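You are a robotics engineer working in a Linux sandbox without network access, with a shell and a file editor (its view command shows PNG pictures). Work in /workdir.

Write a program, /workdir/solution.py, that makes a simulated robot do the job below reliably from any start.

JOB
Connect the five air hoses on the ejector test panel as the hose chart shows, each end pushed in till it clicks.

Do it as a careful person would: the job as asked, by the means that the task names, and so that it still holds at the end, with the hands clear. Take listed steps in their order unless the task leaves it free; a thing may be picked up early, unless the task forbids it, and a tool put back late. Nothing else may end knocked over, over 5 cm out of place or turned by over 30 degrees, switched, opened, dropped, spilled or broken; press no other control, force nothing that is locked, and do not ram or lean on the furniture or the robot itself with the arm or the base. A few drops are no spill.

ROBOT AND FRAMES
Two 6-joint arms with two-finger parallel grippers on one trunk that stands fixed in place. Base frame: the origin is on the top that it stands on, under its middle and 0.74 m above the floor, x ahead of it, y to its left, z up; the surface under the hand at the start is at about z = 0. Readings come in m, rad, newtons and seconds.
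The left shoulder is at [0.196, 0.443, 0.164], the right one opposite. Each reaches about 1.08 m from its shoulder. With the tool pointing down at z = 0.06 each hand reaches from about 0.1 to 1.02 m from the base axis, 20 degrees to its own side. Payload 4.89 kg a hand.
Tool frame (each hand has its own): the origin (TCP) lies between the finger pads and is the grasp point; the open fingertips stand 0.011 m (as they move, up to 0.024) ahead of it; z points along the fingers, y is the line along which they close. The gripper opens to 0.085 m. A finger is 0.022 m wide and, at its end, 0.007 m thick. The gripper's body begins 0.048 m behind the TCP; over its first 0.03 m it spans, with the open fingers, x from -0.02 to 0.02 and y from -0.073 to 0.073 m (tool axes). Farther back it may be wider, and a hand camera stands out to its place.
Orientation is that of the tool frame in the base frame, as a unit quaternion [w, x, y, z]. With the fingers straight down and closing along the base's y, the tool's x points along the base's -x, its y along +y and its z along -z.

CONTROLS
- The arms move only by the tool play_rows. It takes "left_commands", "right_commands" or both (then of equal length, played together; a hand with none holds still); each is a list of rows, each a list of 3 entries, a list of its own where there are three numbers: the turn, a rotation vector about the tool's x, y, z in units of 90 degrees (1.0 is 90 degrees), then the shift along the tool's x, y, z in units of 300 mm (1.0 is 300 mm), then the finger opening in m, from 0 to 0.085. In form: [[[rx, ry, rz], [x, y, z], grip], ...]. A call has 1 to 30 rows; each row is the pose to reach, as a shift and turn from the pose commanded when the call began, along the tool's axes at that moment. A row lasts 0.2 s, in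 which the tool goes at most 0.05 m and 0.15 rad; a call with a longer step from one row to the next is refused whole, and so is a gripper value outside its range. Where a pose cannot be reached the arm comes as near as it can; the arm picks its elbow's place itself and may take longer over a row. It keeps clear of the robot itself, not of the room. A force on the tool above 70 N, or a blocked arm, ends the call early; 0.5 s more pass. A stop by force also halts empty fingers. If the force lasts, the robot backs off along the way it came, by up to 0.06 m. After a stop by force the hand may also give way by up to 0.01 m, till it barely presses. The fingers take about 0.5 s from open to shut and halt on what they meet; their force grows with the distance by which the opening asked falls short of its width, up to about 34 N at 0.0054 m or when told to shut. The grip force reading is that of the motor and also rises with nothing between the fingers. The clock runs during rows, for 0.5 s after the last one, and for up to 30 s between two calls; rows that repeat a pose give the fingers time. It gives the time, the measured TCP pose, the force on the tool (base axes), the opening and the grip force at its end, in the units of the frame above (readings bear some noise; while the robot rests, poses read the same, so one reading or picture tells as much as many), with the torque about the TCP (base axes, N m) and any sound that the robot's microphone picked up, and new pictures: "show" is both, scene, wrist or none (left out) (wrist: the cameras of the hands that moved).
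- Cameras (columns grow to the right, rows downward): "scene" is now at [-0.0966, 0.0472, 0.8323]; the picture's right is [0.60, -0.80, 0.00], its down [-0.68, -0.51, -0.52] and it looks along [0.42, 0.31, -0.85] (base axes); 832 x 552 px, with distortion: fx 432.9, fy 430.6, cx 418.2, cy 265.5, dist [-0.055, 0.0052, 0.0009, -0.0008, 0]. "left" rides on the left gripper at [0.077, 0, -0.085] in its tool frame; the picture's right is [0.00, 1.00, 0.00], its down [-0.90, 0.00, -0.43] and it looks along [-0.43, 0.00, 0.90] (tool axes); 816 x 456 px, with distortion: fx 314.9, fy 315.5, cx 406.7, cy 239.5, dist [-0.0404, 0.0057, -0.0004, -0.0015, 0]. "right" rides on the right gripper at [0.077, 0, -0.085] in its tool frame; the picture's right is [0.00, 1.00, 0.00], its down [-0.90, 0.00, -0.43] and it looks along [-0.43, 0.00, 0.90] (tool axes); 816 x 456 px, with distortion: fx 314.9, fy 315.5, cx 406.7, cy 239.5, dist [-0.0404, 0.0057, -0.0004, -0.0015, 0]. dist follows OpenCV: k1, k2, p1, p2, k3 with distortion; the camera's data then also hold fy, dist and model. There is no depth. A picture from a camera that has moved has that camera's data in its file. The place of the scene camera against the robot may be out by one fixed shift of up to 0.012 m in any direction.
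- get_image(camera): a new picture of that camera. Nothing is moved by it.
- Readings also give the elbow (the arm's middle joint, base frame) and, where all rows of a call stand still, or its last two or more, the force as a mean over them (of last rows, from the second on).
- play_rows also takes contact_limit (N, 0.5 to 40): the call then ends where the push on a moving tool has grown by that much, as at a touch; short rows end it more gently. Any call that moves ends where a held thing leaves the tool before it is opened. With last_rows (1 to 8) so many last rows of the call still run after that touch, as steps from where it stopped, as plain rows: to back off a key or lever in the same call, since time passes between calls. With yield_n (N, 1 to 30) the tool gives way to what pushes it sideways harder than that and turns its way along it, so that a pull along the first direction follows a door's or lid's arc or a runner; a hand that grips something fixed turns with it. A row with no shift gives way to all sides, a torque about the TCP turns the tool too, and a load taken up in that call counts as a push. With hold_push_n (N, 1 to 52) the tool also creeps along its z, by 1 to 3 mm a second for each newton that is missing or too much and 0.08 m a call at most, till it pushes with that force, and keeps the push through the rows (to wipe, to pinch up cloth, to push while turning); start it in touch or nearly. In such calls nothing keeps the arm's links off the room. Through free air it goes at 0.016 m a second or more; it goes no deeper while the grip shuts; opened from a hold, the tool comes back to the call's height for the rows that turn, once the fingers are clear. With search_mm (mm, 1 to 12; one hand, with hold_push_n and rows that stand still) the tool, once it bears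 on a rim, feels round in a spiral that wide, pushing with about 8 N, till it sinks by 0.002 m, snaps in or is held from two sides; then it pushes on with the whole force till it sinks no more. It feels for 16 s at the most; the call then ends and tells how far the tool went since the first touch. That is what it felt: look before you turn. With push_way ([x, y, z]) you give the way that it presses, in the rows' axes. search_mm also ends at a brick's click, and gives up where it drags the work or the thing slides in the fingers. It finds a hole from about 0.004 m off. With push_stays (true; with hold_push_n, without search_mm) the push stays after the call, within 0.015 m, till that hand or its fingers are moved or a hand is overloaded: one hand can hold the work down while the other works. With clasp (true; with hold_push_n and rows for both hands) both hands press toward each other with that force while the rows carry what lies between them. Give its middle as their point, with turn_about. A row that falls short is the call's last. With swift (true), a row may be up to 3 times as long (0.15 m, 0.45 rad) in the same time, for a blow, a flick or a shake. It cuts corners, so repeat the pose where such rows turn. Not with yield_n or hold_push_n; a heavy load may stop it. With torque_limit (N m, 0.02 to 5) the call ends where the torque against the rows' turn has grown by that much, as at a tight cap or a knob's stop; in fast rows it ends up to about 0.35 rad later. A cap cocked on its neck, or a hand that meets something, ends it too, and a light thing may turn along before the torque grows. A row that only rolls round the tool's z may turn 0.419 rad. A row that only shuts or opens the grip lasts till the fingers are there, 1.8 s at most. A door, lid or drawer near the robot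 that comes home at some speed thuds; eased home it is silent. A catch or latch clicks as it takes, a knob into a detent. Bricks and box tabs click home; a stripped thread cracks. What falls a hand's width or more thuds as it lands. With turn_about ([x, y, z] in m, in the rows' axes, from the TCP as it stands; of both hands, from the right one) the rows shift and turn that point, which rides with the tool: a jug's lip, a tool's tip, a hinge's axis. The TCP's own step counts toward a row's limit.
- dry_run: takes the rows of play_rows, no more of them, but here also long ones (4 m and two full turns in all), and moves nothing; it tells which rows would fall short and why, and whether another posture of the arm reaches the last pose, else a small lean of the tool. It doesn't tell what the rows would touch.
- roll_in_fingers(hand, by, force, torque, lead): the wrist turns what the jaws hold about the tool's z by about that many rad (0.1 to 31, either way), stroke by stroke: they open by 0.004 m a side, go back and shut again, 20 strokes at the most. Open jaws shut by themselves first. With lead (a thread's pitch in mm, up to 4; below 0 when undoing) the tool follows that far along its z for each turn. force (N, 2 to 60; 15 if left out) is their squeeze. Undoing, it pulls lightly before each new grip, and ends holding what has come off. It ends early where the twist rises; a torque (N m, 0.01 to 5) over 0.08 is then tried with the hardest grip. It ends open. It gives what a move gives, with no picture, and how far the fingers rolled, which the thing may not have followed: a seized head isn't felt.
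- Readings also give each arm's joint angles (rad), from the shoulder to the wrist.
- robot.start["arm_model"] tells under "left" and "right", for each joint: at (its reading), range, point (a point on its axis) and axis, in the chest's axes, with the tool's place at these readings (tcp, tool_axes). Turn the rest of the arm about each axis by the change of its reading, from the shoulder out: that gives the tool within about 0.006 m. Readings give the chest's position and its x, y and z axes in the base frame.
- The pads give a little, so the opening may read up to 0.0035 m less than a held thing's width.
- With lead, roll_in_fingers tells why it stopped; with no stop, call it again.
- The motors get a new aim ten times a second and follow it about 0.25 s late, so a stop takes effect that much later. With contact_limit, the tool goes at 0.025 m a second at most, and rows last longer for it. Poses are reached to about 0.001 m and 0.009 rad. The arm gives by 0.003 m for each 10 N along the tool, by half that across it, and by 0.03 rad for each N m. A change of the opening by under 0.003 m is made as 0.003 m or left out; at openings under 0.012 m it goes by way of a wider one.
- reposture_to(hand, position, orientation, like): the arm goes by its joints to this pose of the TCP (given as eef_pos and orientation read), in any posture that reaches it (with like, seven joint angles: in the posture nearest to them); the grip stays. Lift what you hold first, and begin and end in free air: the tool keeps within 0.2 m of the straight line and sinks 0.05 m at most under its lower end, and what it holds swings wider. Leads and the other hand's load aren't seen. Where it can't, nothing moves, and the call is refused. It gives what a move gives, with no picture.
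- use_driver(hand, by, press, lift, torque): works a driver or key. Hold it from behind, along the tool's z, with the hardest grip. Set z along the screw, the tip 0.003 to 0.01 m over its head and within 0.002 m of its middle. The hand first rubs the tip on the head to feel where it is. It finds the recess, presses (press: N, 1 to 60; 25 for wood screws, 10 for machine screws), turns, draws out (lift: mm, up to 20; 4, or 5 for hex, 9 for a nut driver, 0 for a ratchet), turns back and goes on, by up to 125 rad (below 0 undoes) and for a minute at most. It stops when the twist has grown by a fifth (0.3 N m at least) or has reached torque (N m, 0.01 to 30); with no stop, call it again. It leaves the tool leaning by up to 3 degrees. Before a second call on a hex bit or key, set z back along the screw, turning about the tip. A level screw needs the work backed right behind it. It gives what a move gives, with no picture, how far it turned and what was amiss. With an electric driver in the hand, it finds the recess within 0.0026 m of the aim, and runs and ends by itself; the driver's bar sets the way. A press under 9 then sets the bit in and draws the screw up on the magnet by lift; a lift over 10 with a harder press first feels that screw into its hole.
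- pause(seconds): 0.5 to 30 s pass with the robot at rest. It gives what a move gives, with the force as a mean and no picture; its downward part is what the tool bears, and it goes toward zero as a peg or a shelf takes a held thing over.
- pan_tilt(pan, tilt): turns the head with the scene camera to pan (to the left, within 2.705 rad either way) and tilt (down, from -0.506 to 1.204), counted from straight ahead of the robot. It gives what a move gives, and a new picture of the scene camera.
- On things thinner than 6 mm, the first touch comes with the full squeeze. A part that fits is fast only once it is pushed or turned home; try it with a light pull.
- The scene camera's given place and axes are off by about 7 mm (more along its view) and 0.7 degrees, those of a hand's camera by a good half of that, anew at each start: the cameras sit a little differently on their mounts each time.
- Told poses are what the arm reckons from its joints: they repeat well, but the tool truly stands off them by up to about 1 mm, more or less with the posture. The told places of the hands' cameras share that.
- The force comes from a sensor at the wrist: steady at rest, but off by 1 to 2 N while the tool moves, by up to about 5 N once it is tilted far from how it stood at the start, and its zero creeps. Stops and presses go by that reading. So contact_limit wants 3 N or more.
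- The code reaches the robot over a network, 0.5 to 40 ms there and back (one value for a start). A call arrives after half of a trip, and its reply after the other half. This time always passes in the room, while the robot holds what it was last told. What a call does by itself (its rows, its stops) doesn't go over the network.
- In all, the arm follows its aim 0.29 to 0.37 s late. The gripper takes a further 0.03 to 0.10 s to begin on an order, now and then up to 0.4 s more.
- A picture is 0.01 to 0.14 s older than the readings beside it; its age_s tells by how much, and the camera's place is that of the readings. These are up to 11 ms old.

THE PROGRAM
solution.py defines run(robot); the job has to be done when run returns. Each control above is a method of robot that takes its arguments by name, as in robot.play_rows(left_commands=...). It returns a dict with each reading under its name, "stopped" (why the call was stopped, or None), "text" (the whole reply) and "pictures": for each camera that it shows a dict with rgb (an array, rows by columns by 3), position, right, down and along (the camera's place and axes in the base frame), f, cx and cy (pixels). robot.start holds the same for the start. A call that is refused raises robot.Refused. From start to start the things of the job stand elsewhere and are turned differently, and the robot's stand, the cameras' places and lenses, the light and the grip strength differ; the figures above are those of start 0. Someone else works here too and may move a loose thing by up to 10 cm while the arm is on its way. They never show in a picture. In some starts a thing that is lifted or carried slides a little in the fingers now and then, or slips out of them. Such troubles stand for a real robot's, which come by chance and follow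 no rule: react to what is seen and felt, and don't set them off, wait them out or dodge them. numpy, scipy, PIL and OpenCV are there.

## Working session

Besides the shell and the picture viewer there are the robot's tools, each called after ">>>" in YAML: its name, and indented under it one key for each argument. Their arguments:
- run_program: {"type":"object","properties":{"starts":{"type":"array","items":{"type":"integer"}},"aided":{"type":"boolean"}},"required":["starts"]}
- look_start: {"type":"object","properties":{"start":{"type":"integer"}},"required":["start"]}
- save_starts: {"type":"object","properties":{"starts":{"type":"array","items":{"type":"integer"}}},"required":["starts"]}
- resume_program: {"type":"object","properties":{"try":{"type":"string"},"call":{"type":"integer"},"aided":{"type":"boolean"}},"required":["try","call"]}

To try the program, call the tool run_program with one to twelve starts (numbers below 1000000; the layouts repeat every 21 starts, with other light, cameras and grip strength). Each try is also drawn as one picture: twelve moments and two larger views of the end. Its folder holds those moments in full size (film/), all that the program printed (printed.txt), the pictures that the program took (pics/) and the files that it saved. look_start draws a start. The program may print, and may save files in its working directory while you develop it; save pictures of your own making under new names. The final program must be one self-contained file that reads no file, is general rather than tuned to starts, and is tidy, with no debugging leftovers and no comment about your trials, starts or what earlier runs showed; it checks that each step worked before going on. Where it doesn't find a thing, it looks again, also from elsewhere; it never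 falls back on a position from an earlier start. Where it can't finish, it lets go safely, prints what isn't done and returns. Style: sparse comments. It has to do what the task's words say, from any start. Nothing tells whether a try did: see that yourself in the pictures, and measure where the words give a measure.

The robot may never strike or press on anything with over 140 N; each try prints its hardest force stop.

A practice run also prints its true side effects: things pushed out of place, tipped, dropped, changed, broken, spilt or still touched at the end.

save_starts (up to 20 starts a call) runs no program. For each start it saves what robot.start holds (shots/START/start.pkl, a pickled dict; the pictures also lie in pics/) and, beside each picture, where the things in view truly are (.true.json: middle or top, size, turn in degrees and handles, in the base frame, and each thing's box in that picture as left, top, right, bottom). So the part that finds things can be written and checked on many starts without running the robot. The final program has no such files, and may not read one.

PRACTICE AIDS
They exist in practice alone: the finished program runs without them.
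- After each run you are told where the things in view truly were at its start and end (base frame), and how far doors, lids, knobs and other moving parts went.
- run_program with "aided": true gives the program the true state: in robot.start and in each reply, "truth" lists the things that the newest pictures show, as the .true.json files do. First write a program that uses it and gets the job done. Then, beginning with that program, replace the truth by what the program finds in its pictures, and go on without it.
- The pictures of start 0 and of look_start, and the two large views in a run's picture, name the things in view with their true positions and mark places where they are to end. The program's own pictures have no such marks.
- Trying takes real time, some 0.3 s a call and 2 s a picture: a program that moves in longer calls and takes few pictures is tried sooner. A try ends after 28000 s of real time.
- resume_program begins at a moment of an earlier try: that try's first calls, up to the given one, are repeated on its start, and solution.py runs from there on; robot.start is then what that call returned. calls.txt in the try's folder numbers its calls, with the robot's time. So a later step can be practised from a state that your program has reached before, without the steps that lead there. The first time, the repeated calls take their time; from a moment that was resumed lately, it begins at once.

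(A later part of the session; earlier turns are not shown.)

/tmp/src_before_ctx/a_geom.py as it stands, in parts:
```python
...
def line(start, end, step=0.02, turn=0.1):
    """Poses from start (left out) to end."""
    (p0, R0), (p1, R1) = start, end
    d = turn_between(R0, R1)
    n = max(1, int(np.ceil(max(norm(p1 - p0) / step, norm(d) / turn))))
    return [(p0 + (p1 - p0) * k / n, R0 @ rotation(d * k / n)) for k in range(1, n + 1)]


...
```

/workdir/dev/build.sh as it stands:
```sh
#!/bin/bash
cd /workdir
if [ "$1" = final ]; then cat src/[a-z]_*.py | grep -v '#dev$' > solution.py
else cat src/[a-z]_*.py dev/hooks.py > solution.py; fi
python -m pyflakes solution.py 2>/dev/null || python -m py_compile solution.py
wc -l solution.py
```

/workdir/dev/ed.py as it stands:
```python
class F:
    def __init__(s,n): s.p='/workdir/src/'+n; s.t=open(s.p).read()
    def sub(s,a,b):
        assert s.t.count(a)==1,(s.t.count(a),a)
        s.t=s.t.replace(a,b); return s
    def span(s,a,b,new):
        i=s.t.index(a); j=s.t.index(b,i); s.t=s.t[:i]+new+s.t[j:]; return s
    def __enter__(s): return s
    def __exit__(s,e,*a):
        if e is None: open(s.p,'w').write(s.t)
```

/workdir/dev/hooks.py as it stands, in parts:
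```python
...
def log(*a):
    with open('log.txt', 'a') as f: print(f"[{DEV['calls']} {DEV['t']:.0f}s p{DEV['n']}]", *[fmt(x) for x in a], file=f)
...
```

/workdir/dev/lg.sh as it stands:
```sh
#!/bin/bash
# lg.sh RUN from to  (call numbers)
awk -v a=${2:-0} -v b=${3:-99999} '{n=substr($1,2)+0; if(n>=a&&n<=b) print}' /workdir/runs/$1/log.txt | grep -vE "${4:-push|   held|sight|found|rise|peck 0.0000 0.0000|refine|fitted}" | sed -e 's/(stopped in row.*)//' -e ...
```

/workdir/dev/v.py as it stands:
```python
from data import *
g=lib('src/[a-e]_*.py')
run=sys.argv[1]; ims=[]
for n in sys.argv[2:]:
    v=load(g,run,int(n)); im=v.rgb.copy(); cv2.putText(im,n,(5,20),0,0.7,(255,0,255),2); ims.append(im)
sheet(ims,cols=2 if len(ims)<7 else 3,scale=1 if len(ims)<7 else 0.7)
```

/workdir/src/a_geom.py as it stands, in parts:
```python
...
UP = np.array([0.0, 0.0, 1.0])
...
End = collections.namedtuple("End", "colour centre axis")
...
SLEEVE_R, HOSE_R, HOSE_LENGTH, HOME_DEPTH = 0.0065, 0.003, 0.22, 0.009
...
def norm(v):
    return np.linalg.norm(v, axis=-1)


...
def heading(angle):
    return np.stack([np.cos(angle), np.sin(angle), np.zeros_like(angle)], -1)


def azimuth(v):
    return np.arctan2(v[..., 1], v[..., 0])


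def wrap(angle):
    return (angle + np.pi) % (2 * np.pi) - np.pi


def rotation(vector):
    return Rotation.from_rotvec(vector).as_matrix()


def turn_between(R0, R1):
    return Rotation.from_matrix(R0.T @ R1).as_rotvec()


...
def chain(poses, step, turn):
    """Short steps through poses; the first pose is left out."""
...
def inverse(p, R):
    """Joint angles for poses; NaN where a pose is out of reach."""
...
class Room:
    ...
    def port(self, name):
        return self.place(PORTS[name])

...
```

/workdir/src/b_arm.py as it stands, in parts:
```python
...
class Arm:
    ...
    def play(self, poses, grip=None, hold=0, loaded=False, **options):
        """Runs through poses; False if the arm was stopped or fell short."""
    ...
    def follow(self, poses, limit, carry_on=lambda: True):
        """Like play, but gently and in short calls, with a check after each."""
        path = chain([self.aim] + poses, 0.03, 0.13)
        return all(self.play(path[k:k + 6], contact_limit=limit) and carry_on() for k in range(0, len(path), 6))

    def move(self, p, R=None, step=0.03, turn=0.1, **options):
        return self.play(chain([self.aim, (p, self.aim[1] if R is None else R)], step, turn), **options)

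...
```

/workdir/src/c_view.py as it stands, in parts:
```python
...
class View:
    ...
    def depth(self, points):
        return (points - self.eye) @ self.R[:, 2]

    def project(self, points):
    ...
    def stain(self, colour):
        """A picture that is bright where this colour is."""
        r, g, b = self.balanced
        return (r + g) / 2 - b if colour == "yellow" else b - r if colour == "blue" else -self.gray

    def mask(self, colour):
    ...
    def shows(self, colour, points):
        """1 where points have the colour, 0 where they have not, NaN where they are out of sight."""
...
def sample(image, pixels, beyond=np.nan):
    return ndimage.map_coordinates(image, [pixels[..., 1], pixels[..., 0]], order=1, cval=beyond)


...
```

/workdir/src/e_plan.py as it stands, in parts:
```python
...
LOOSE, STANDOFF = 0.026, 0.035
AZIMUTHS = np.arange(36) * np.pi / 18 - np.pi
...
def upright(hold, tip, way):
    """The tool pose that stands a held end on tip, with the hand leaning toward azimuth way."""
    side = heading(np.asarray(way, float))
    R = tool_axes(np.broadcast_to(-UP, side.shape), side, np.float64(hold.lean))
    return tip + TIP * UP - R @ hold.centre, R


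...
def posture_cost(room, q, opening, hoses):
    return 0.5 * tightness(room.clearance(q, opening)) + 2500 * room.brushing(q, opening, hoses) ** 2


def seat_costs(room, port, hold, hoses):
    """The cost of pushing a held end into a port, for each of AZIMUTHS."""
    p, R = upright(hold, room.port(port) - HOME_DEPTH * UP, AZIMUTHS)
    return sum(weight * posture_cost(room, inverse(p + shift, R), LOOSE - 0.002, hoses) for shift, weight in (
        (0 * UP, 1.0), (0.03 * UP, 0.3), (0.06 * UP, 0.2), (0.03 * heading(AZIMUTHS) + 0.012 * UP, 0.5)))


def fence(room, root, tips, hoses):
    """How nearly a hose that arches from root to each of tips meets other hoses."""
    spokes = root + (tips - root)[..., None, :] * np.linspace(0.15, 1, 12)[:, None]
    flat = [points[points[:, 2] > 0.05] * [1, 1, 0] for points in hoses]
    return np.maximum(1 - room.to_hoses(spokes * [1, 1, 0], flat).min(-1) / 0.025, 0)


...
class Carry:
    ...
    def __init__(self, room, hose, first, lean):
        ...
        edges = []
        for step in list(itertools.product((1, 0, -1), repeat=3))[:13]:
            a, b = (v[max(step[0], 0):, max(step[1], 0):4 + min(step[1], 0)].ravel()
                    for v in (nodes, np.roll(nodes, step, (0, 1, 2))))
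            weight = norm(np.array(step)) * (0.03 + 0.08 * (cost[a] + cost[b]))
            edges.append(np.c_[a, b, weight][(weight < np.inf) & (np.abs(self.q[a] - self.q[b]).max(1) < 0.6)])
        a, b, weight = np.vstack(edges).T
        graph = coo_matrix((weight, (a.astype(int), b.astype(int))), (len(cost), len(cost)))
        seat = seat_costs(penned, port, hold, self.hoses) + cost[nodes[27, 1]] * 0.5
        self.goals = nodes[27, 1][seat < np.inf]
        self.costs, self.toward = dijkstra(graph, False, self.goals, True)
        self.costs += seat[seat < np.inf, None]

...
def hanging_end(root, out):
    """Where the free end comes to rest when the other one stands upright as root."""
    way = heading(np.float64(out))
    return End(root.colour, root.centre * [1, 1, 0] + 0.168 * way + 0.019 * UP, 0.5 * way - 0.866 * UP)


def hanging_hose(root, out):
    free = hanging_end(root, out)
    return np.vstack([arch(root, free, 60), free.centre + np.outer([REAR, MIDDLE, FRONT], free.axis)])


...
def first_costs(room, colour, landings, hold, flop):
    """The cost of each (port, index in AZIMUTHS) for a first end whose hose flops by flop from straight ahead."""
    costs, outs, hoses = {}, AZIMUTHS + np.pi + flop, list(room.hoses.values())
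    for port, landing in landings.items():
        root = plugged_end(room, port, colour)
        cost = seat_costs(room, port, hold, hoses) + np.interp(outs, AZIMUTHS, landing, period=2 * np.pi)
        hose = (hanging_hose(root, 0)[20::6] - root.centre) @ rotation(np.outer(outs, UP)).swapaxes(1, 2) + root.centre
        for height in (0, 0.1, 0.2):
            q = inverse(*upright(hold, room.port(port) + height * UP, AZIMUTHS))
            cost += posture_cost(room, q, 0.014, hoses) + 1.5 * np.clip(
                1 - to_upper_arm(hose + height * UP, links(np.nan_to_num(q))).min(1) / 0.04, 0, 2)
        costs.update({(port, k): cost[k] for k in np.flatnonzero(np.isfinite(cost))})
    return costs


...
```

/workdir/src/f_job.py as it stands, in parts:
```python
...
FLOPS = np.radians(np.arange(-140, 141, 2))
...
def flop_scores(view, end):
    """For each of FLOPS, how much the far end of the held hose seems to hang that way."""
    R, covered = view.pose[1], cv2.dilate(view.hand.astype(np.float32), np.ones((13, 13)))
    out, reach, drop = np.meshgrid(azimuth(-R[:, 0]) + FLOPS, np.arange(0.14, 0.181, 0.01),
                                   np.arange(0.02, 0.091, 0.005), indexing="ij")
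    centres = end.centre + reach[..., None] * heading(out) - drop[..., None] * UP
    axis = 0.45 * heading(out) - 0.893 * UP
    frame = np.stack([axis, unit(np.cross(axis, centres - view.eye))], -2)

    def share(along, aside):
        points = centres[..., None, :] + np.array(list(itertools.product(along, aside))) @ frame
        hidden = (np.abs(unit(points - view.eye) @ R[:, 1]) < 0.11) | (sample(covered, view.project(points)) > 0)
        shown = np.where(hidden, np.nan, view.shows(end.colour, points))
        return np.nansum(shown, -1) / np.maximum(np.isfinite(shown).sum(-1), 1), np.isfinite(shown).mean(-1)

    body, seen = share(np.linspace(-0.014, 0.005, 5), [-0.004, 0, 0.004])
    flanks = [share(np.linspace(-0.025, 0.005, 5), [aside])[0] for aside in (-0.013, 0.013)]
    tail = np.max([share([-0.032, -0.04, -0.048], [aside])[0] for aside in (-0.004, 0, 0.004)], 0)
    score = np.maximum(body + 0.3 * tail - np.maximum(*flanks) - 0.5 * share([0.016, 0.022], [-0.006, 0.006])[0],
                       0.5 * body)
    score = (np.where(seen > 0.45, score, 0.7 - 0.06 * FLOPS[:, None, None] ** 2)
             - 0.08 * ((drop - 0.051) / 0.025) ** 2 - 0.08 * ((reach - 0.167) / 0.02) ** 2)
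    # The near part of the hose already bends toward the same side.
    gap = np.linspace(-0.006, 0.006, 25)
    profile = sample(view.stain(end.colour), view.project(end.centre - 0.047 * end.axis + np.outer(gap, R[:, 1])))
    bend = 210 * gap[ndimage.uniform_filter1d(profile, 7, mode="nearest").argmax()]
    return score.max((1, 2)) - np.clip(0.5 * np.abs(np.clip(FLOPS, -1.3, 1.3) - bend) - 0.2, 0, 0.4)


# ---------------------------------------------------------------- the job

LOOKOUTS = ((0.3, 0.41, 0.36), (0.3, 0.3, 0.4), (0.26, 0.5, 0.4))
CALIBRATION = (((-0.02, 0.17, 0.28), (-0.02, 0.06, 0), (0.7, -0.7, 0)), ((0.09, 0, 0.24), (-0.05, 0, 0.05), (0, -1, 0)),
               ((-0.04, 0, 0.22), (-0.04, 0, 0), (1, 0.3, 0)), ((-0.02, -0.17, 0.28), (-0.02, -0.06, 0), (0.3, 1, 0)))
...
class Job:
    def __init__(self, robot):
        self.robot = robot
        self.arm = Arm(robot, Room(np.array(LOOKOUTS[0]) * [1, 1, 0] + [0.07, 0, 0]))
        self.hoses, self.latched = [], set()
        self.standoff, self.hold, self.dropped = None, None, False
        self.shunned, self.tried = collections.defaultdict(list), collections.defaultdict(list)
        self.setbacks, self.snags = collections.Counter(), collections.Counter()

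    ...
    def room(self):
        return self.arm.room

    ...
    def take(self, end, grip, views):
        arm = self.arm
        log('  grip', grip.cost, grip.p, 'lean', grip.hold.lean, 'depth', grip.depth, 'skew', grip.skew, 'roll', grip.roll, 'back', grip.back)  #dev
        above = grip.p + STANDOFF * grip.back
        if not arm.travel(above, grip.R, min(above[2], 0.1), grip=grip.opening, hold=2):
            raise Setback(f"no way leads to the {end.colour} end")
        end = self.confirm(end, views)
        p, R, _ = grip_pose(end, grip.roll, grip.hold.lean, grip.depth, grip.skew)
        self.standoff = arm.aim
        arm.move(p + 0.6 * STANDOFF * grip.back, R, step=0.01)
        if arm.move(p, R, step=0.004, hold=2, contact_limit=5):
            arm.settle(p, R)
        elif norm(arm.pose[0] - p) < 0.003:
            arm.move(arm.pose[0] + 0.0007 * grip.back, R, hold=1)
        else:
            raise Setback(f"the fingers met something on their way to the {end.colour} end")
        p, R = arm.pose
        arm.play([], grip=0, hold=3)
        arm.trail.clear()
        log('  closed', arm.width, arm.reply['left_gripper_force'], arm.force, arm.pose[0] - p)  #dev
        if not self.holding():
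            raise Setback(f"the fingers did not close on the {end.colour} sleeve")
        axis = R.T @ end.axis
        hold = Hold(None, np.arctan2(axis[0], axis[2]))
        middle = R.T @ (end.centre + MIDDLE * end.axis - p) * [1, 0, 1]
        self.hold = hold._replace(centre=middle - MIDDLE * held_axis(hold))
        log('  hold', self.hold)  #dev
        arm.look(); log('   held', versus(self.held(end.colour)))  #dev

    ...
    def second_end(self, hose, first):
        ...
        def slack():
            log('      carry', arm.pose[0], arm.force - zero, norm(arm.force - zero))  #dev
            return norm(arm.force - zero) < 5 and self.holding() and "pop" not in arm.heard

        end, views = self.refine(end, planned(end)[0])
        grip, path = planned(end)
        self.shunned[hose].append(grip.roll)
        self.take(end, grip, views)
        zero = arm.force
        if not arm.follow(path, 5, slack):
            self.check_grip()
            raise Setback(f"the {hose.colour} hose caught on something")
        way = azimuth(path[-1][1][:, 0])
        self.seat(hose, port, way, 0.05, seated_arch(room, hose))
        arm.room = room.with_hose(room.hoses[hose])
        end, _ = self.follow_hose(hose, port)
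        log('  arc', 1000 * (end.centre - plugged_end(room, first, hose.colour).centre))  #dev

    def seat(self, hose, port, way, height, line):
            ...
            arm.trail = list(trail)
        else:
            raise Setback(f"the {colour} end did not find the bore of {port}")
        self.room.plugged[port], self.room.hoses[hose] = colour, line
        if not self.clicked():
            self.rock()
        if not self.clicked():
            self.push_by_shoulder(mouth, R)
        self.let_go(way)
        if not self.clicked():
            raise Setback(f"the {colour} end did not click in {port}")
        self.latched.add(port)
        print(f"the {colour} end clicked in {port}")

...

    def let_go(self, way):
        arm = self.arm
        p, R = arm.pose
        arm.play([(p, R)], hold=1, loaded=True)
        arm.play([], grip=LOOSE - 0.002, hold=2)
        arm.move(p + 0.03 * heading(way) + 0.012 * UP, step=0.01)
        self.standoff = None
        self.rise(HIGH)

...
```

View /workdir/dev/m1.png

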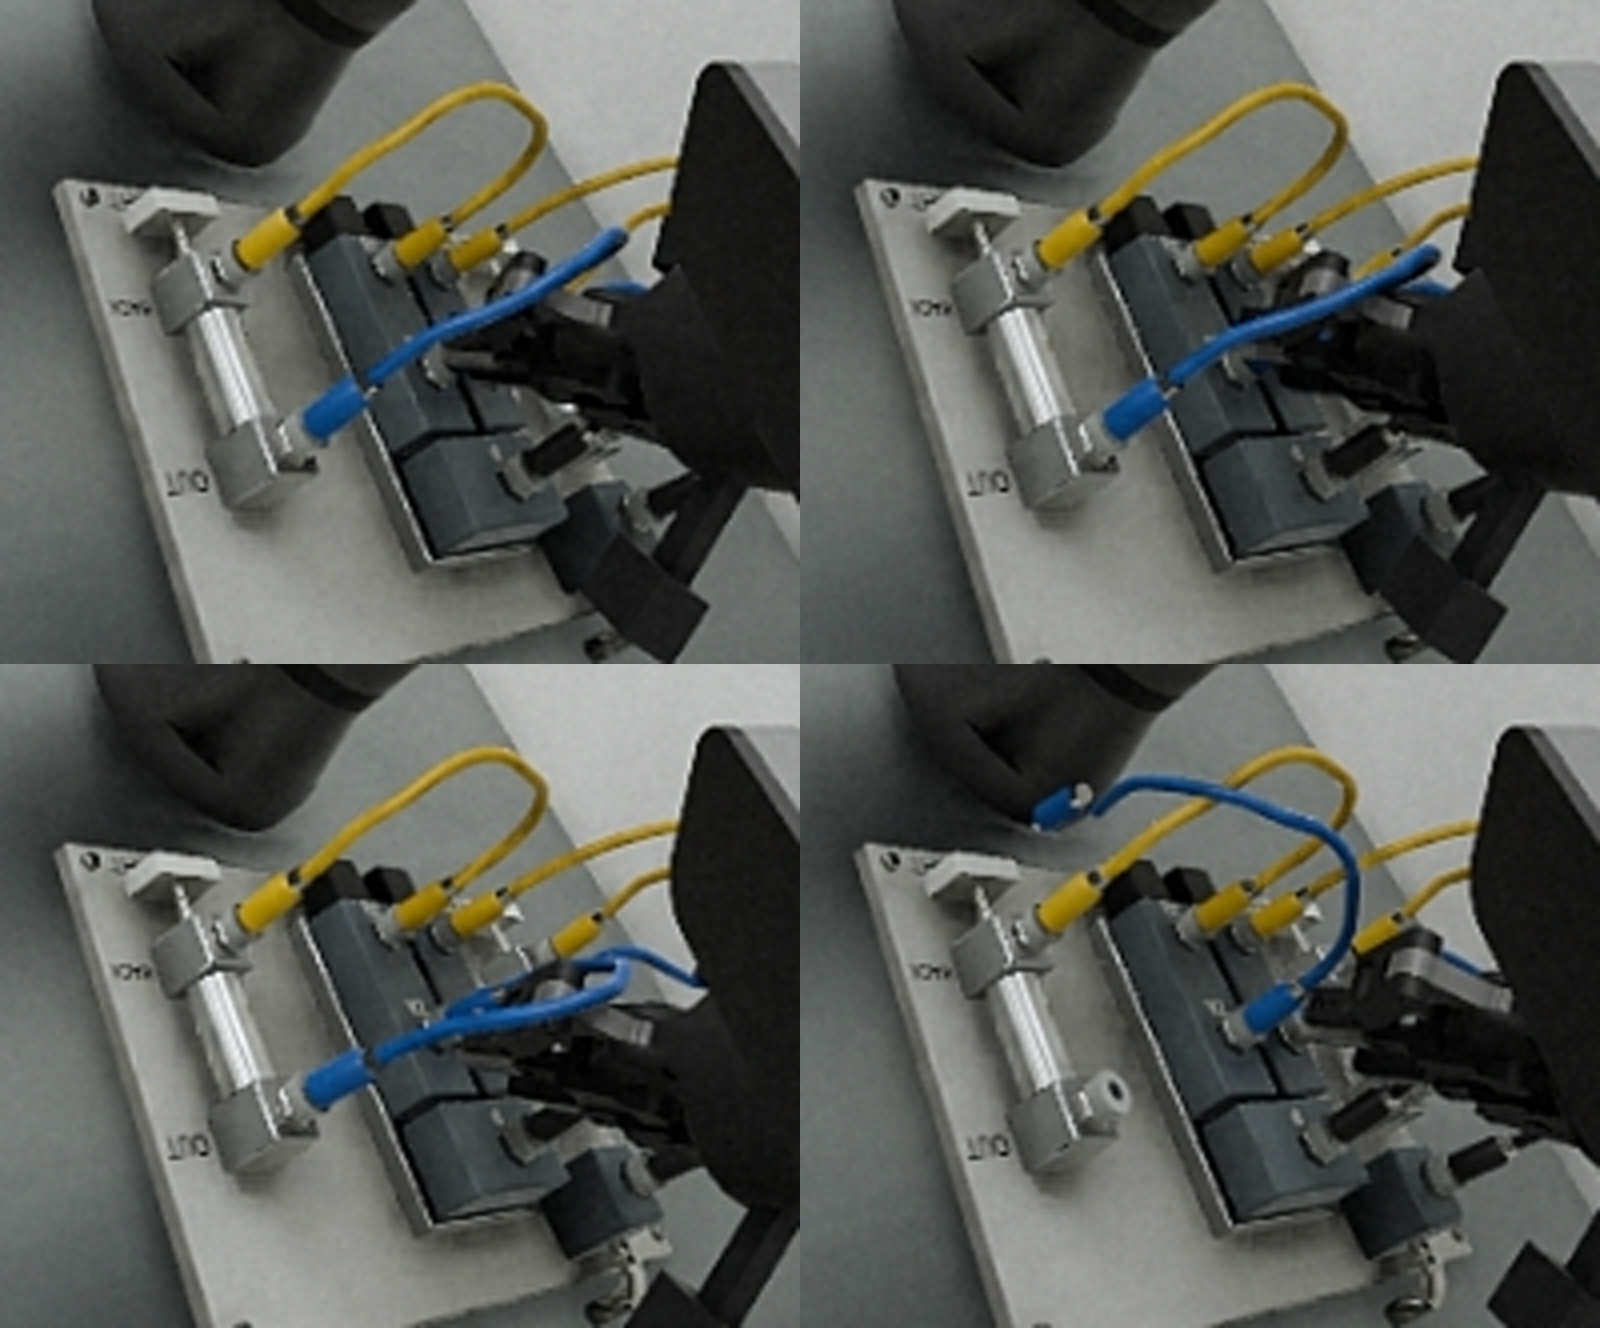

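```bash
cd /workdir; export OMP_NUM_THREADS=1; cat > /tmp/snip.py <<'E'
way = np.radians(-30)
p, R = arm.pose
arm.play([(p, R)], hold=1, loaded=True)
arm.play([], grip=LOOSE - 0.002, hold=2)
def trial(name, poses):
    for pose in poses:
        arm.move(*pose, step=0.01, hold=2, loaded=True)
        log(name, 1000 * (arm.pose[0] - p), arm.force, arm.heard)
        if norm(arm.force) > 5: break
    for pose in poses[::-1] + [(p, R)]:
        arm.move(*pose, step=0.01, loaded=True)
    arm.play([], hold=2); log(' back', arm.force)
h = lambda d: heading(np.radians(np.float64(d)))
trial('A', [(p + d * h(-30), R) for d in (0.01, 0.02, 0.03)])
trial('B', [(p + 0.012 * h(-15) + d * h(13), R) for d in (0, 0.008, 0.016)])
tip = room.port('2A')
trial('C', [(tip + rotation(a * UP) @ (p - tip), rotation(a * UP) @ R) for a in (0.15, 0.3, 0.45)])
trial('D', [(p + d * h(-30), rotation(a * R[:, 1]) @ R) for d, a in ((0.01, -0.1), (0.02, -0.2), (0.03, -0.3))])
trial('E', [(p + d * h(-30), rotation(a * R[:, 2]) @ R) for d, a in ((0.01, 0.0), (0.02, 0.2), (0.03, 0.4))])
trial('F', [(p + d * h(-30), rotation(a * R[:, 2]) @ R) for d, a in ((0.01, 0.0), (0.02, -0.2), (0.03, -0.4))])
trial('G', [(p + d * h(-25), R) for d in (0.01, 0.02, 0.03, 0.04, 0.05, 0.06, 0.07)])
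E
python dev/resume.py 026_start15 174 /tmp/snip.py
```

```text
1806 solution.py
```

>>> resume_program:
  try: "026_start15"
  call: 722
  aided: true

```text
start 15: the program ran to its end; ended at 1365 s after 64 calls; force stops 0; side effects: hose black air is still touched; hose blue two a is still touched; picture: runs/028_start15/film.png
truly, at the start (base frame, m): black hose middle [0.22, 0.78, 0.004]; black hose end middle [0.352, 0.805, 0.007], turned -79.0 degrees; blue hose middle [0.226, 0.697, 0.004]; blue hose end middle [0.36, 0.691, 0.006], turned -94.0 degrees; yellow hose middle [0.313, 0.77, 0.007]; yellow hose end middle [0.198, 0.839, 0.007], turned -116.0 degrees; yellow hose end middle [0.426, 0.696, 0.007], turned -125.0 degrees; blue hose middle [0.205, 0.162, 0.004]; blue hose end middle [0.079, 0.208, 0.006], turned -109.0 degrees; blue hose end middle [0.334, 0.122, 0.006], turned -109.0 degrees; yellow hose middle [0.268, 0.204, 0.004]; yellow hose end middle [0.134, 0.205, 0.007], turned -89.0 degrees; yellow hose end middle [0.403, 0.208, 0.007], turned -89.0 degrees; hose chart middle [0.592, 0.452, 0.133], turned -90.0 degrees; yellow cloth middle [0.294, -0.137, 0.021], its own corners [[0.333, -0.096, 0.055], [0.243, -0.061, 0.03], [0.244, -0.195, 0.005], [0.332, -0.23, 0.014]], 29% lying open; laundry tray middle [0.226, -0.205, 0.015], turned -90.0 degrees
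truly, at the end (base frame, m): black hose middle [0.332, 0.505, 0.144]; black hose end middle [0.344, 0.537, 0.073], turned 95.0 degrees; black hose end middle [0.319, 0.454, 0.072], turned 25.0 degrees; blue hose middle [0.286, 0.545, 0.126]; blue hose end middle [0.27, 0.476, 0.07], turned -20.0 degrees; blue hose end middle [0.295, 0.589, 0.063], turned 13.0 degrees; blue hose middle [0.291, 0.366, 0.136]; blue hose end middle [0.295, 0.317, 0.064], turned -42.0 degrees; blue hose end middle [0.271, 0.427, 0.07], turned -101.0 degrees; yellow hose middle [0.219, 0.374, 0.137]; yellow hose end middle [0.22, 0.428, 0.069], turned 60.0 degrees; yellow hose end middle [0.224, 0.318, 0.064], turned 176.0 degrees; hose chart middle [0.592, 0.452, 0.133], turned -90.0 degrees; yellow cloth middle [0.294, -0.137, 0.021], its own corners [[0.333, -0.096, 0.055], [0.243, -0.061, 0.03], [0.244, -0.195, 0.005], [0.332, -0.23, 0.014]], 29% lying open; laundry tray middle [0.226, -0.205, 0.015], turned -90.0 degrees
```

```bash
cd /workdir; cat runs/028_start15/log.txt | cut -c1-160
```

```text
[3 1293s p0] A [ 7.3 -5.7 -2.8] [-0.36 -0.54  0.04] set()
[4 1294s p0] A [ 15.7 -10.   -2.8] [-0.84  0.21 -0.11] set()
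[5 1296s p0] A [ 24.2 -15.2  -3.2] [-1.4   0.11 -0.94] set()
[10 1301s p0]  back [-0.61 -0.81  0.03]
[11 1302s p0] B [10.5 -3.6 -2.7] [-0.78 -0.38 -0.14] set()
[12 1303s p0] B [17.6 -1.9 -3.1] [-0.31 -0.23  0.01] set()
[13 1305s p0] B [25.7  0.  -3. ] [-0.59 -0.23 -0.19] set()
[18 1310s p0]  back [-0.28 -0.93  0.27]
[19 1311s p0] C [-0.2  0.9 -2.3] [-0.64 -1.2   0.46] set()
[20 1313s p0] C [ 1.6  2.3 -2.3] [ 1.31 -4.88  0.43] set()
[25 1318s p0]  back [-0.61  0.01 -0.27]
[26 1320s p0] D [ 7.3 -5.2 -2.7] [-0.99 -0.1  -0.12] set()
[27 1321s p0] D [ 16.1 -10.3  -2.5] [-0.81 -0.27  0.03] set()
[28 1323s p0] D [ 24.6 -15.5  -2.3] [-0.61 -0.5  -0.25] set()
[33 1328s p0]  back [-0.55 -0.43 -0.5 ]
[34 1329s p0] E [ 7.4 -5.2 -2.4] [-0.87 -0.07 -0.16] set()
[35 1331s p0] E [ 15.8 -10.2  -2.3] [-1.01 -0.16 -0.46] set()
[36 1332s p0] E [ 24.1 -15.3  -2.3] [-1.08 -0.36 -2.15] set()
[41 1338s p0]  back [-0.41 -0.41  0.  ]
[42 1339s p0] F [ 7.3 -5.5 -2.8] [-0.6  -0.46  0.16] set()
[43 1340s p0] F [16.1 -9.9 -2.4] [-0.87 -0.32 -0.09] set()
[44 1342s p0] F [ 24.9 -15.4  -2.6] [-1.05 -0.11 -0.02] set()
[49 1347s p0]  back [-0.44 -0.44 -0.34]
[50 1349s p0] G [ 7.6 -4.9 -2.2] [-1.04 -0.42 -0.29] set()
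[51 1350s p0] G [16.6 -8.8 -2.5] [-1.01 -0.31 -0.48] set()
[52 1351s p0] G [ 25.7 -13.   -2.6] [-1.6   0.02 -0.81] set()
[53 1353s p0] G [ 34.4 -17.3  -2.5] [-1.79  0.34 -1.48] set()
[54 1354s p0] G [ 43.4 -21.1  -3.1] [-2.79  0.32 -2.61] set()
[55 1356s p0] G [ 52.2 -24.8  -3.4] [-4.61  1.16 -4.57] set()
[64 1365s p0]  back [-0.26 -0.27 -0.05]
```

```bash
cd /workdir; dev/lg.sh 026_start11 26 100 "found|refine|fitted" | cut -c1-170; cd dev; python v.py 026_start11 17 18 19 20
```

```text
[26 54s p12]   standoff [0.4696 0.6463 0.0065] [ 0.9754  0.2201 -0.0138] (0.9815, 0.9074, 0.8182) err [ 0.6 -0.7 -0.5] yaw 13/-78.0 tilt 89.2/90
[31 62s p12]   closed 0.0127 43.9000 [ 2.26 -0.27  0.25] [-0.0001  0.      0.0007]
[31 62s p12]   hold ([-0.0008  0.      0.0264], 0.7816)
[32 62s p13]    held err [ 0.5  0.3 -0.1] yaw 12/-78.0 tilt 90.0/90
[33 63s p13]    rise 0 25 0.0000
[40 97s p15]    held err [-0.   0.2  0.5] yaw 131/90.0 tilt 0.3/6 () belief 1.2912
[40 97s p15]   flop 14.0000 now None None best (1B, 9) 1.1561
[46 113s p17]    held err [ 0.2 -0.1  1.2] yaw 72/-170.0 tilt 0.4/6 () belief 1.2387
[46 113s p17]   flop 14.0000 now (1B, 9) 1.1561 best (1B, 9) 1.1561
[48 116s p18]    held err [ 0.2 -0.7  0.8] yaw 72/-170.0 tilt 0.4/6 ()
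[48 116s p18]    sight 1.1632 -1.9371 0.7538 0.1394
[50 119s p19]    held err [ 0.1 -0.5  0.8] yaw 72/-170.0 tilt 0.4/6 (true flop 155 reach 0.244 dz -0.088)
[50 119s p19]    sight 1.2935 -1.9969 0.6356 0.0815
[50 119s p19]   seat 1B way -90.0000 mouth-port [0.3959 0.6045 0.4563]
[50 119s p19]     peck 0.0000 0.0000
[54 125s p19]      push [0.3043 0.2097 1.5981] [ 0.11 -0.02  0.14] set()
[55 126s p19]      push [0.6043 0.3097 0.4981] [0.32 0.31 0.2 ] set()
[56 127s p19]      push [ 0.5043  0.4097 -1.0019] [ 0.23 -0.39  0.76] set()
[57 128s p19]      push [ 0.5043  0.3097 -1.1019] [-0.37 -0.55  3.68] set()
[58 130s p19]      push [ 0.7043 -0.0903 -1.4019] [-1.79 -1.27  9.71] set()
[59 131s p19]     peck -0.0022 0.0000
[63 136s p19]      push [ 0.3043 -0.2903  1.6981] [-0.09  0.26 -0.28] set()
[64 137s p19]      push [0.5043 0.1097 0.5981] [-0.29  0.77 -0.19] set()
[65 138s p19]      push [ 0.0043  0.6097 -0.8019] [-0.53  0.55  1.17] set()
[66 140s p19]      push [ 0.0043  0.5097 -0.9019] [-1.17  0.39  3.89] set()
[67 141s p19]      push [ 0.1043  0.4097 -1.0019] [-2.21  0.14  7.26] set()
[68 142s p19]      push [ 0.0043  0.4097 -1.1019] [-2.05 -1.85 13.38] set()
[69 143s p19]     peck 0.0022 0.0000
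[73 148s p19]      push [-0.0957 -0.3903  1.3981] [-0.11  0.45 -0.27] set()
[74 150s p19]      push [ 0.1043 -0.2903 -0.6019] [-0.01  0.33 -0.36] set()
[75 151s p19]      push [ 0.1043 -0.8903 -0.6019] [-0.53 -1.95  2.07] set()
[76 152s p19]      push [ 0.1043 -1.0903 -2.1019] [-0.93 -0.7   2.71] set()
[77 154s p19]      push [ 0.0043 -0.9903 -2.6019] [ 0.25 -1.97  4.27] set()
[78 155s p19]      push [ 0.1043 -0.9903 -3.6019] [-2.15 -0.81  7.65] set()
[79 156s p19]      push [-0.1957 -1.0903 -3.7019] [0.74 0.46 9.3 ] set()
[80 157s p19]      push [ 0.0043 -1.0903 -3.8019] [-1.39 -1.91 13.01] set()
[81 159s p19]      push [-0.0957 -1.2903 -4.0019] [-0.7   0.06 15.81] set()
[82 160s p19]      push [-0.0957 -1.5903 -4.6019] [-0.95  0.53 17.99] set()
[83 161s p19]      push [-0.0957 -1.5903 -4.7019] [-1.36  0.45 19.44] set()
[84 163s p19]      push [-0.0957 -1.5903 -5.0019] [-2.25  0.38 22.44] set()
[85 164s p19]      push [ 0.0043 -1.3903 -5.4019] [-3.13  0.45 25.83] set()
[86 165s p19]      push [-0.0957 -1.3903 -5.7019] [-1.98 -1.05 28.61] set()
[87 167s p19]      rock -0.0800 [ 0.56  0.21 29.58] set()
[88 168s p19]      rock 0.0800 [ 1.51 -6.4  22.69] set()
[89 171s p19]      rock -0.1600 [ 2.92  1.48 25.23] set()
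[90 174s p19]       !! None (heard: snap) [0.2702 0.4087 0.0894] F [ 6.37 -5.56  9.16] M [0.1  0.12 0.12]
[90 174s p19]      rock 0.1600 [ 6.37 -5.56  9.16] {'snap'}
[93 178s p19]    rise 0 25 0.0000
[94 180s p19] STEP (yellow, (1B, LEFT BACK)) 1B 0
[100 191s p22]   traced 1.0000 [0.121  0.3331 0.0123] [-0.47   -0.3278 -0.8195] err [-3.  -2.9 -3.7] yaw -145/53.0 tilt 35.0/32
[100 191s p22]   plan second 8.6431 out -148.0606 0.1699
[100 191s p22] SETBACK the free end of the hose in 1B cannot be brought to LEFT BACK
```

View /workdir/dev/m1.png

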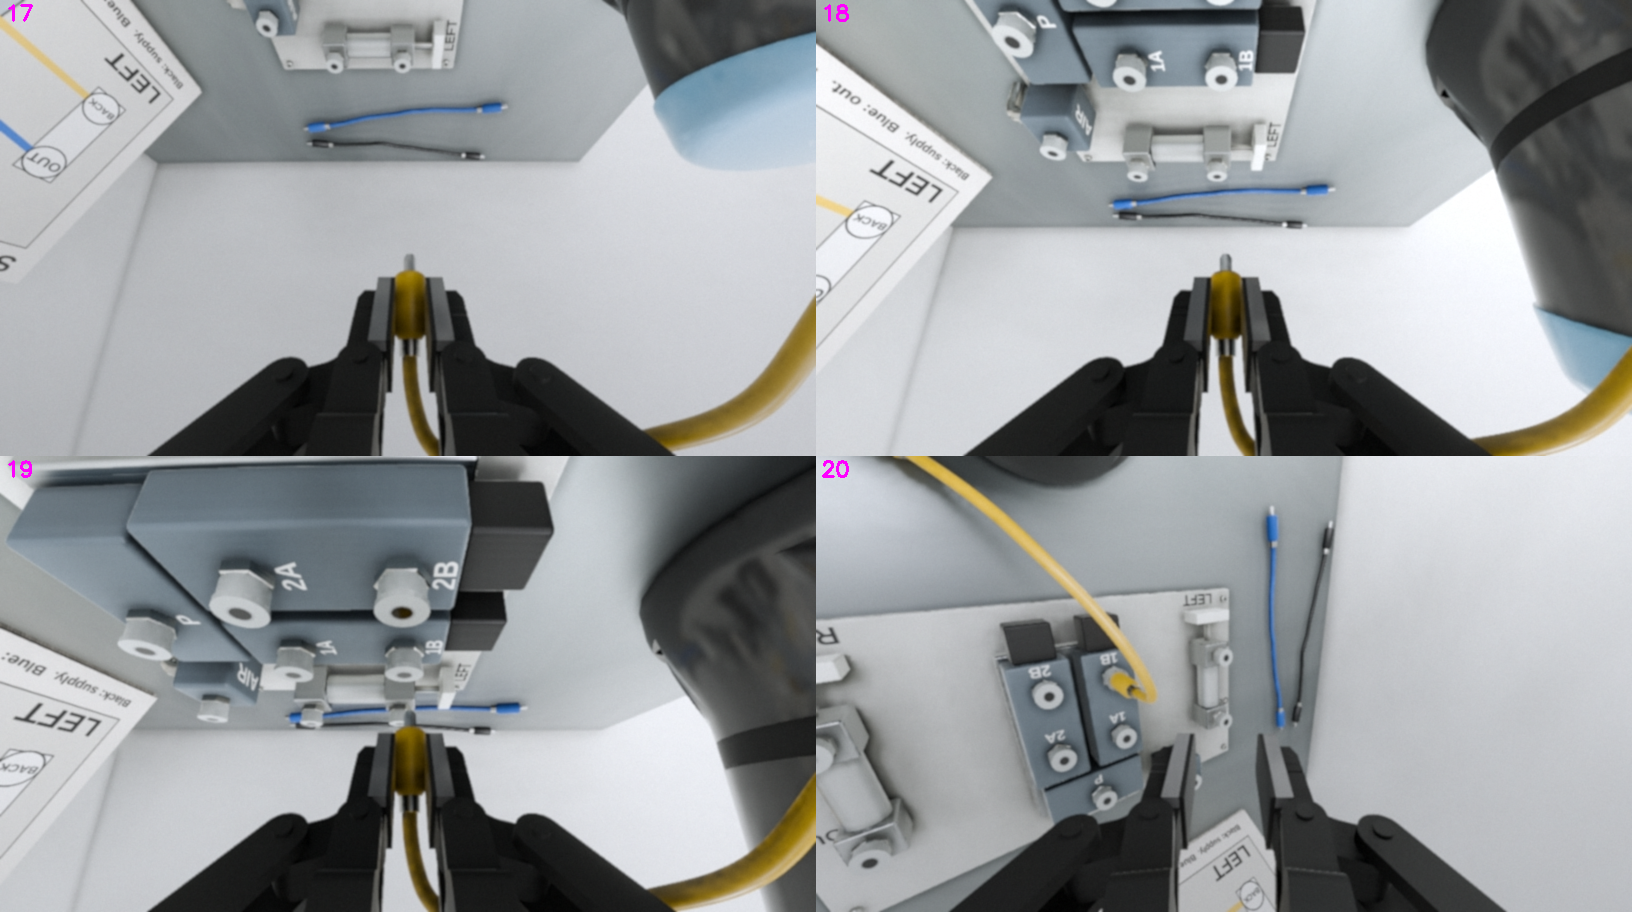

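```bash
cd /workdir/dev; cat t22.py; echo ------; cat t24.py; ls *.pkl
```

```text
from data import *
g=lib('src/[a-f]_*.py'); globals().update(g)
out=[]
for d in sorted(sum([glob.glob(f'/workdir/runs/{r}*') for r in sys.argv[1:]],[])):
    run=d.split('/')[-1]; colour=None
    for l in open(d+'/log.txt'):
        if 'STEP' in l: colour=l.split('STEP')[1].split()[0]
        m=re.search(r'p(\d+)\] +flop (?!blob)',l)
        if not m: continue
        n=int(m[1]); ns=[n] if run<'021' else [n-1,n]
        vs=[load(g,run,k) for k in ns]; v=vs[0 if run<'023' else -1]; h=Hold(*v.hold); p,R=v.pose; c=p+R@h.centre; way=azimuth(R[:,0])
        ts=[np.array(t['centre'])-c for t in v.truth if t['name'].startswith(colour)]
        ts=[t for t in ts if 0.1<norm(t[:2])<0.22 and -0.11<t[2]<0]
        f=wrap(azimuth(ts[0])-way-np.pi) if ts else np.nan
        out.append((run,ns,colour,f,*( (norm(ts[0][:2]),ts[0][2]) if ts else (np.nan,np.nan)),h.lean))
pickle.dump(out,open('/tmp/flops.pkl','wb'))
A=np.array([o[3:] for o in out]); print(len(A),np.isnan(A[:,0]).sum(),np.nanpercentile(A[:,1],[0,5,50,95,100]),np.nanpercentile(A[:,2],[0,5,50,95,100]))
print(np.histogram(np.degrees(A[:,0][~np.isnan(A[:,0])]),np.arange(-120,121,15)))
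------
from data import *
import time
g=lib('src/[a-f]_*.py'); globals().update(g)
L=pickle.load(open('/tmp/flops.pkl','rb'))
res=[]; t0=time.time()
for l in L:
    if l[0]<'023' and l[2]!='black': continue
    S=[]
    for n in l[1]:
        v=load(g,l[0],n); h=Hold(*v.hold); p,R=v.pose; c=p+R@h.centre
        S.append(flop_scores(v,End(l[2],c,R@held_axis(h))))
    belief=(S[0]-((FLOPS[:,None]-FLOPS)/0.5)**2).max(1)+S[-1]
    f=np.degrees(FLOPS[belief.argmax()]); t=np.degrees(l[3])
    res.append(abs(f-t))
    if not abs(f-t)<10: print(l[0],n,l[2],'true %.0f est %.0f %.2f'%(t,f,belief.max()),[(round(np.degrees(FLOPS[s.argmax()])),round(s.max(),2)) for s in S])
print(len(res),np.nanpercentile(res,[50,90,95]),time.time()-t0)ls: cannot access '*.pkl': No such file or directory
```

```bash
cd /workdir/dev; export OMP_NUM_THREADS=1; sed -i "s/if 'STEP' in l: colour=l.split('STEP')\[1\].split()\[0\]/if 'STEP' in l: colour=l.split('STEP')[1].split()[0].strip('(,')/" t22.py; python t22.py 016 017 021 023 026; python t24.py
```

```text
288 9 [0.10762    0.15152208 0.16624846 0.17506023 0.18620397] [-0.0990072  -0.07555718 -0.05367118 -0.02890387 -0.01058156]
(array([ 0,  0, 15, 41, 16, 22, 12, 16, 31, 35, 23, 29, 25, 12,  1,  0]), array([-120, -105,  -90,  -75,  -60,  -45,  -30,  -15,    0,   15,   30,
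         45,   60,   75,   90,  105,  120]))
017_start4 112 black true nan est 0 1.40 [(0, np.float64(0.7))]
017_start4 113 black true 11 est 102 1.01 [(102, np.float64(0.5))]
017_start5 123 black true 13 est 0 1.40 [(0, np.float64(0.7))]
017_start5 125 black true 6 est -16 1.68 [(-16, np.float64(0.84))]
023_start12 17 yellow true 12 est 28 1.81 [(30, np.float64(1.15)), (2, np.float64(0.7))]
023_start12 142 black true nan est 0 1.40 [(0, np.float64(0.7)), (0, np.float64(0.7))]
023_start12 144 black true nan est 0 1.40 [(0, np.float64(0.7)), (0, np.float64(0.7))]
023_start12 146 black true nan est 0 1.40 [(0, np.float64(0.7)), (0, np.float64(0.7))]
023_start12 148 black true nan est 0 1.40 [(0, np.float64(0.7)), (0, np.float64(0.7))]
023_start12 159 black true 12 est 0 1.40 [(0, np.float64(0.7)), (0, np.float64(0.7))]
026_start11 15 yellow true nan est 14 1.29 [(14, np.float64(0.69)), (16, np.float64(0.6))]
026_start11 17 yellow true nan est 14 1.24 [(14, np.float64(0.54)), (14, np.float64(0.69))]
026_start11 30 yellow true 65 est 52 2.10 [(60, np.float64(1.22)), (50, np.float64(0.96))]
026_start15 190 blue true 81 est 66 1.86 [(70, np.float64(0.86)), (66, np.float64(1.02))]
026_start15 192 blue true 81 est 66 1.63 [(66, np.float64(0.74)), (66, np.float64(0.89))]
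026_start20 26 yellow true -4 est 8 1.39 [(8, np.float64(0.7)), (0, np.float64(0.7))]
144 [ 1.16657998  7.2885211  11.92754873] 39.27320122718811
```

```bash
cd /workdir/dev; export OMP_NUM_THREADS=1; python - <<'E'
from ed import F
with F('f_job.py') as f:
    f.sub("""    # The near part of the hose already bends toward the same side.
""","""    # Far to the side only the middle of the hose is in the picture.
    root = End(end.colour, 0.069 * UP, -UP)
    middle = end.centre + (hanging_hose(root, 0)[25:48] - root.centre) @ rotation(
        np.outer(out[:, 0, 0], UP)).swapaxes(1, 2)
    off = sample(ndimage.distance_transform_edt(~view.mask(end.colour)), view.project(middle))
    met = (off * view.depth(middle) / view.f < 0.012) & np.isfinite(view.shows(end.colour, middle))
    score = score.max((1, 2)) + 0.45 * np.minimum(met.sum(1) / 6, 1) * np.clip(4 * (np.abs(FLOPS) - 1.45), 0, 1)
    # The near part of the hose already bends toward the same side.
""")
    f.sub("""    return score.max((1, 2)) - np.clip(""","""    return score - np.clip(""")
E
python t24.py
```

```text
016_start0 119 black true 42 est -98 1.95 [(-98, np.float64(0.97))]
017_start4 111 black true 24 est -122 2.09 [(-122, np.float64(1.04))]
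017_start4 112 black true nan est 0 1.40 [(0, np.float64(0.7))]
017_start4 113 black true 11 est 102 1.91 [(102, np.float64(0.95))]
017_start5 123 black true 13 est 0 1.40 [(0, np.float64(0.7))]
017_start5 124 black true -7 est 102 2.01 [(102, np.float64(1.01))]
017_start5 125 black true 6 est -16 1.68 [(-16, np.float64(0.84))]
017_start5 126 black true 5 est -104 1.53 [(-104, np.float64(0.77))]
021_start7 127 black true 13 est -102 1.52 [(-102, np.float64(0.96)), (2, np.float64(0.7))]
023_start12 17 yellow true 12 est 28 1.81 [(30, np.float64(1.15)), (2, np.float64(0.7))]
023_start12 142 black true nan est -96 1.59 [(-102, np.float64(0.94)), (0, np.float64(0.7))]
023_start12 144 black true nan est 0 1.40 [(108, np.float64(0.83)), (0, np.float64(0.7))]
023_start12 146 black true nan est 0 1.40 [(0, np.float64(0.7)), (-104, np.float64(0.81))]
023_start12 148 black true nan est 0 1.40 [(0, np.float64(0.7)), (0, np.float64(0.7))]
023_start12 159 black true 12 est -104 1.42 [(0, np.float64(0.7)), (-104, np.float64(0.87))]
026_start10 115 black true 75 est -100 2.17 [(-98, np.float64(1.61)), (76, np.float64(1.22))]
026_start11 15 yellow true nan est 108 1.69 [(110, np.float64(0.79)), (102, np.float64(0.93))]
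026_start11 17 yellow true nan est 100 1.80 [(100, np.float64(0.97)), (98, np.float64(0.83))]
026_start11 30 yellow true 65 est 52 2.10 [(60, np.float64(1.22)), (50, np.float64(0.96))]
026_start11 131 black true 88 est 102 1.91 [(102, np.float64(0.95)), (102, np.float64(0.95))]
026_start15 190 blue true 81 est 100 1.87 [(100, np.float64(0.93)), (66, np.float64(1.02))]
026_start15 192 blue true 81 est 98 1.64 [(98, np.float64(0.85)), (66, np.float64(0.89))]
026_start20 26 yellow true -4 est 8 1.39 [(8, np.float64(0.7)), (0, np.float64(0.7))]
144 [ 1.33186396 12.7798384  94.15245301] 43.95745515823364
```

```bash
cd /workdir/dev; export OMP_NUM_THREADS=1; python - <<'E'
from ed import F
with F('f_job.py') as f:
    f.span("    # Far to the side only the middle", "\n\n\n# ---------------------------------------------------------------- the job", """    # The near part of the hose already bends toward the same side.
    gap = np.linspace(-0.006, 0.006, 25)
    profile = sample(view.stain(end.colour), view.project(end.centre - 0.047 * end.axis + np.outer(gap, R[:, 1])))
    bend = 210 * gap[ndimage.uniform_filter1d(profile, 7, mode="nearest").argmax()]
    # Far to the side only the middle of the hose is in the picture.
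    root = End(end.colour, 0.069 * UP, -UP)
    middle = end.centre + turned_about(hanging_hose(root, 0)[25:48] - root.centre, out[:, 0, 0])
    off = sample(ndimage.distance_transform_edt(~view.mask(end.colour)), view.project(middle))
    met = (off * view.depth(middle) / view.f < 0.012) & np.isfinite(view.shows(end.colour, middle))
    far = np.clip(4 * (np.abs(FLOPS) - 1.5), 0, 1) * (bend * np.sign(FLOPS) > 0.4) * np.minimum(met.sum(1) / 6, 1)
    return score.max((1, 2)) + 0.35 * far - np.clip(0.5 * np.abs(np.clip(FLOPS, -1.3, 1.3) - bend) - 0.2, 0, 0.4)""")
with F('e_plan.py') as f:
    f.sub("""        hose = (hanging_hose(root, 0)[20::6] - root.centre) @ rotation(np.outer(outs, UP)).swapaxes(1, 2) + root.centre
""","""        hose = root.centre + turned_about(hanging_hose(root, 0)[20::6] - root.centre, outs)
""")
with F('a_geom.py') as f:
    f.sub("""def turn_between(R0, R1):""","""def turned_about(points, angles):
    return points @ rotation(np.outer(angles, UP)).swapaxes(1, 2)


def turn_between(R0, R1):""")
E
python t24.py
```

```text
017_start4 112 black true nan est 0 1.40 [(0, np.float64(0.7))]
017_start4 113 black true 11 est 102 1.71 [(102, np.float64(0.85))]
017_start5 123 black true 13 est 0 1.40 [(0, np.float64(0.7))]
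017_start5 125 black true 6 est -16 1.68 [(-16, np.float64(0.84))]
023_start12 17 yellow true 12 est 28 1.81 [(30, np.float64(1.15)), (2, np.float64(0.7))]
023_start12 142 black true nan est 0 1.40 [(0, np.float64(0.7)), (0, np.float64(0.7))]
023_start12 144 black true nan est 0 1.40 [(0, np.float64(0.7)), (0, np.float64(0.7))]
023_start12 146 black true nan est 0 1.40 [(0, np.float64(0.7)), (0, np.float64(0.7))]
023_start12 148 black true nan est 0 1.40 [(0, np.float64(0.7)), (0, np.float64(0.7))]
023_start12 159 black true 12 est 0 1.40 [(0, np.float64(0.7)), (0, np.float64(0.7))]
026_start11 15 yellow true nan est 108 1.49 [(14, np.float64(0.69)), (102, np.float64(0.83))]
026_start11 17 yellow true nan est 100 1.58 [(100, np.float64(0.86)), (100, np.float64(0.72))]
026_start11 30 yellow true 65 est 52 2.10 [(60, np.float64(1.22)), (50, np.float64(0.96))]
026_start11 131 black true 88 est 102 1.71 [(88, np.float64(0.88)), (102, np.float64(0.85))]
026_start15 190 blue true 81 est 66 1.86 [(70, np.float64(0.86)), (66, np.float64(1.02))]
026_start15 192 blue true 81 est 66 1.63 [(100, np.float64(0.74)), (66, np.float64(0.89))]
026_start20 26 yellow true -4 est 8 1.39 [(8, np.float64(0.7)), (0, np.float64(0.7))]
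144 [ 1.16999436  7.46143101 12.75168864] 44.322911500930786
```

```bash
cd /workdir/dev; export OMP_NUM_THREADS=1; python - <<'E'
from ed import F
with F('e_plan.py') as f:
    f.span("def seat_costs(room", "def fence(", '''def retreat(way, toward):
    """Two shifts that take the hand off a plugged end, and out from under a hose that runs toward that azimuth."""
    beside = wrap(way - toward)
    swerve = np.sign(beside) * np.maximum(1.65 - np.abs(beside), 0)
    first = 0.014 * heading(way + np.clip(swerve, -0.25, 0.25))
    return first, first + 0.018 * heading(way + swerve) + 0.012 * np.maximum(1 - 3 * np.abs(swerve), 0)[..., None] * UP


def seat_costs(room, port, hold, hoses, toward):
    """The cost of pushing a held end into a port, for each of AZIMUTHS."""
    p, R = upright(hold, room.port(port) - HOME_DEPTH * UP, AZIMUTHS)
    return sum(weight * posture_cost(room, inverse(p + shift, R), LOOSE - 0.002, hoses) for shift, weight in (
        (0 * UP, 1.0), (0.03 * UP, 0.3), (0.06 * UP, 0.2), (retreat(AZIMUTHS, toward)[1], 0.5)))


''')
    f.sub("seat_costs(penned, port, hold, self.hoses) +", "seat_costs(penned, port, hold, self.hoses, azimuth(-offset)) +")
    f.sub("cost = seat_costs(room, port, hold, hoses) + np.interp", "cost = seat_costs(room, port, hold, hoses, outs) + np.interp")
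    f.sub("0.168 * way + 0.019 * UP", "0.174 * way + 0.018 * UP")
with F('f_job.py') as f:
    f.sub("        self.let_go(way)\n", "        self.let_go(retreat(way, azimuth(line[len(line) // 2] - mouth)))\n")
    f.sub("    def let_go(self, way):", "    def let_go(self, shifts):")
    f.sub("        arm.move(p + 0.03 * heading(way) + 0.012 * UP, step=0.01)\n", "        arm.play(chain([(p + shift, R) for shift in (0 * UP, *shifts)], 0.008, 0.1), hold=1)\n")
    f.sub("        self.standoff = arm.aim\n", "        self.standoff, self.unloaded = arm.aim, arm.force\n")
    f.sub("self.standoff, self.hold, self.dropped = None, None, False", "self.standoff, self.unloaded, self.hold, self.dropped = None, None, None, False")
    f.sub("        zero = arm.force\n        if not arm.follow(path, 5, slack):", "        if not arm.follow(path, 5, slack):")
    f.sub("arm.force - zero, norm(arm.force - zero))  #dev\n            return norm(arm.force - zero) < 5", "arm.force - self.unloaded, norm(arm.force - self.unloaded))  #dev\n            return norm(arm.force - self.unloaded) < 5")
E
cat ../runs/026*/log.txt | grep carry | awk '{print $NF}' | sort -n | awk '{a[NR]=$1} END{print NR, a[int(NR*0.5)], a[int(NR*0.9)], a[int(NR*0.97)], a[NR-1], a[NR]}'; ./build.sh
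```

```text
92 1.5064 3.0116 4.1555 4.3602 7.9972
1823 solution.py
```

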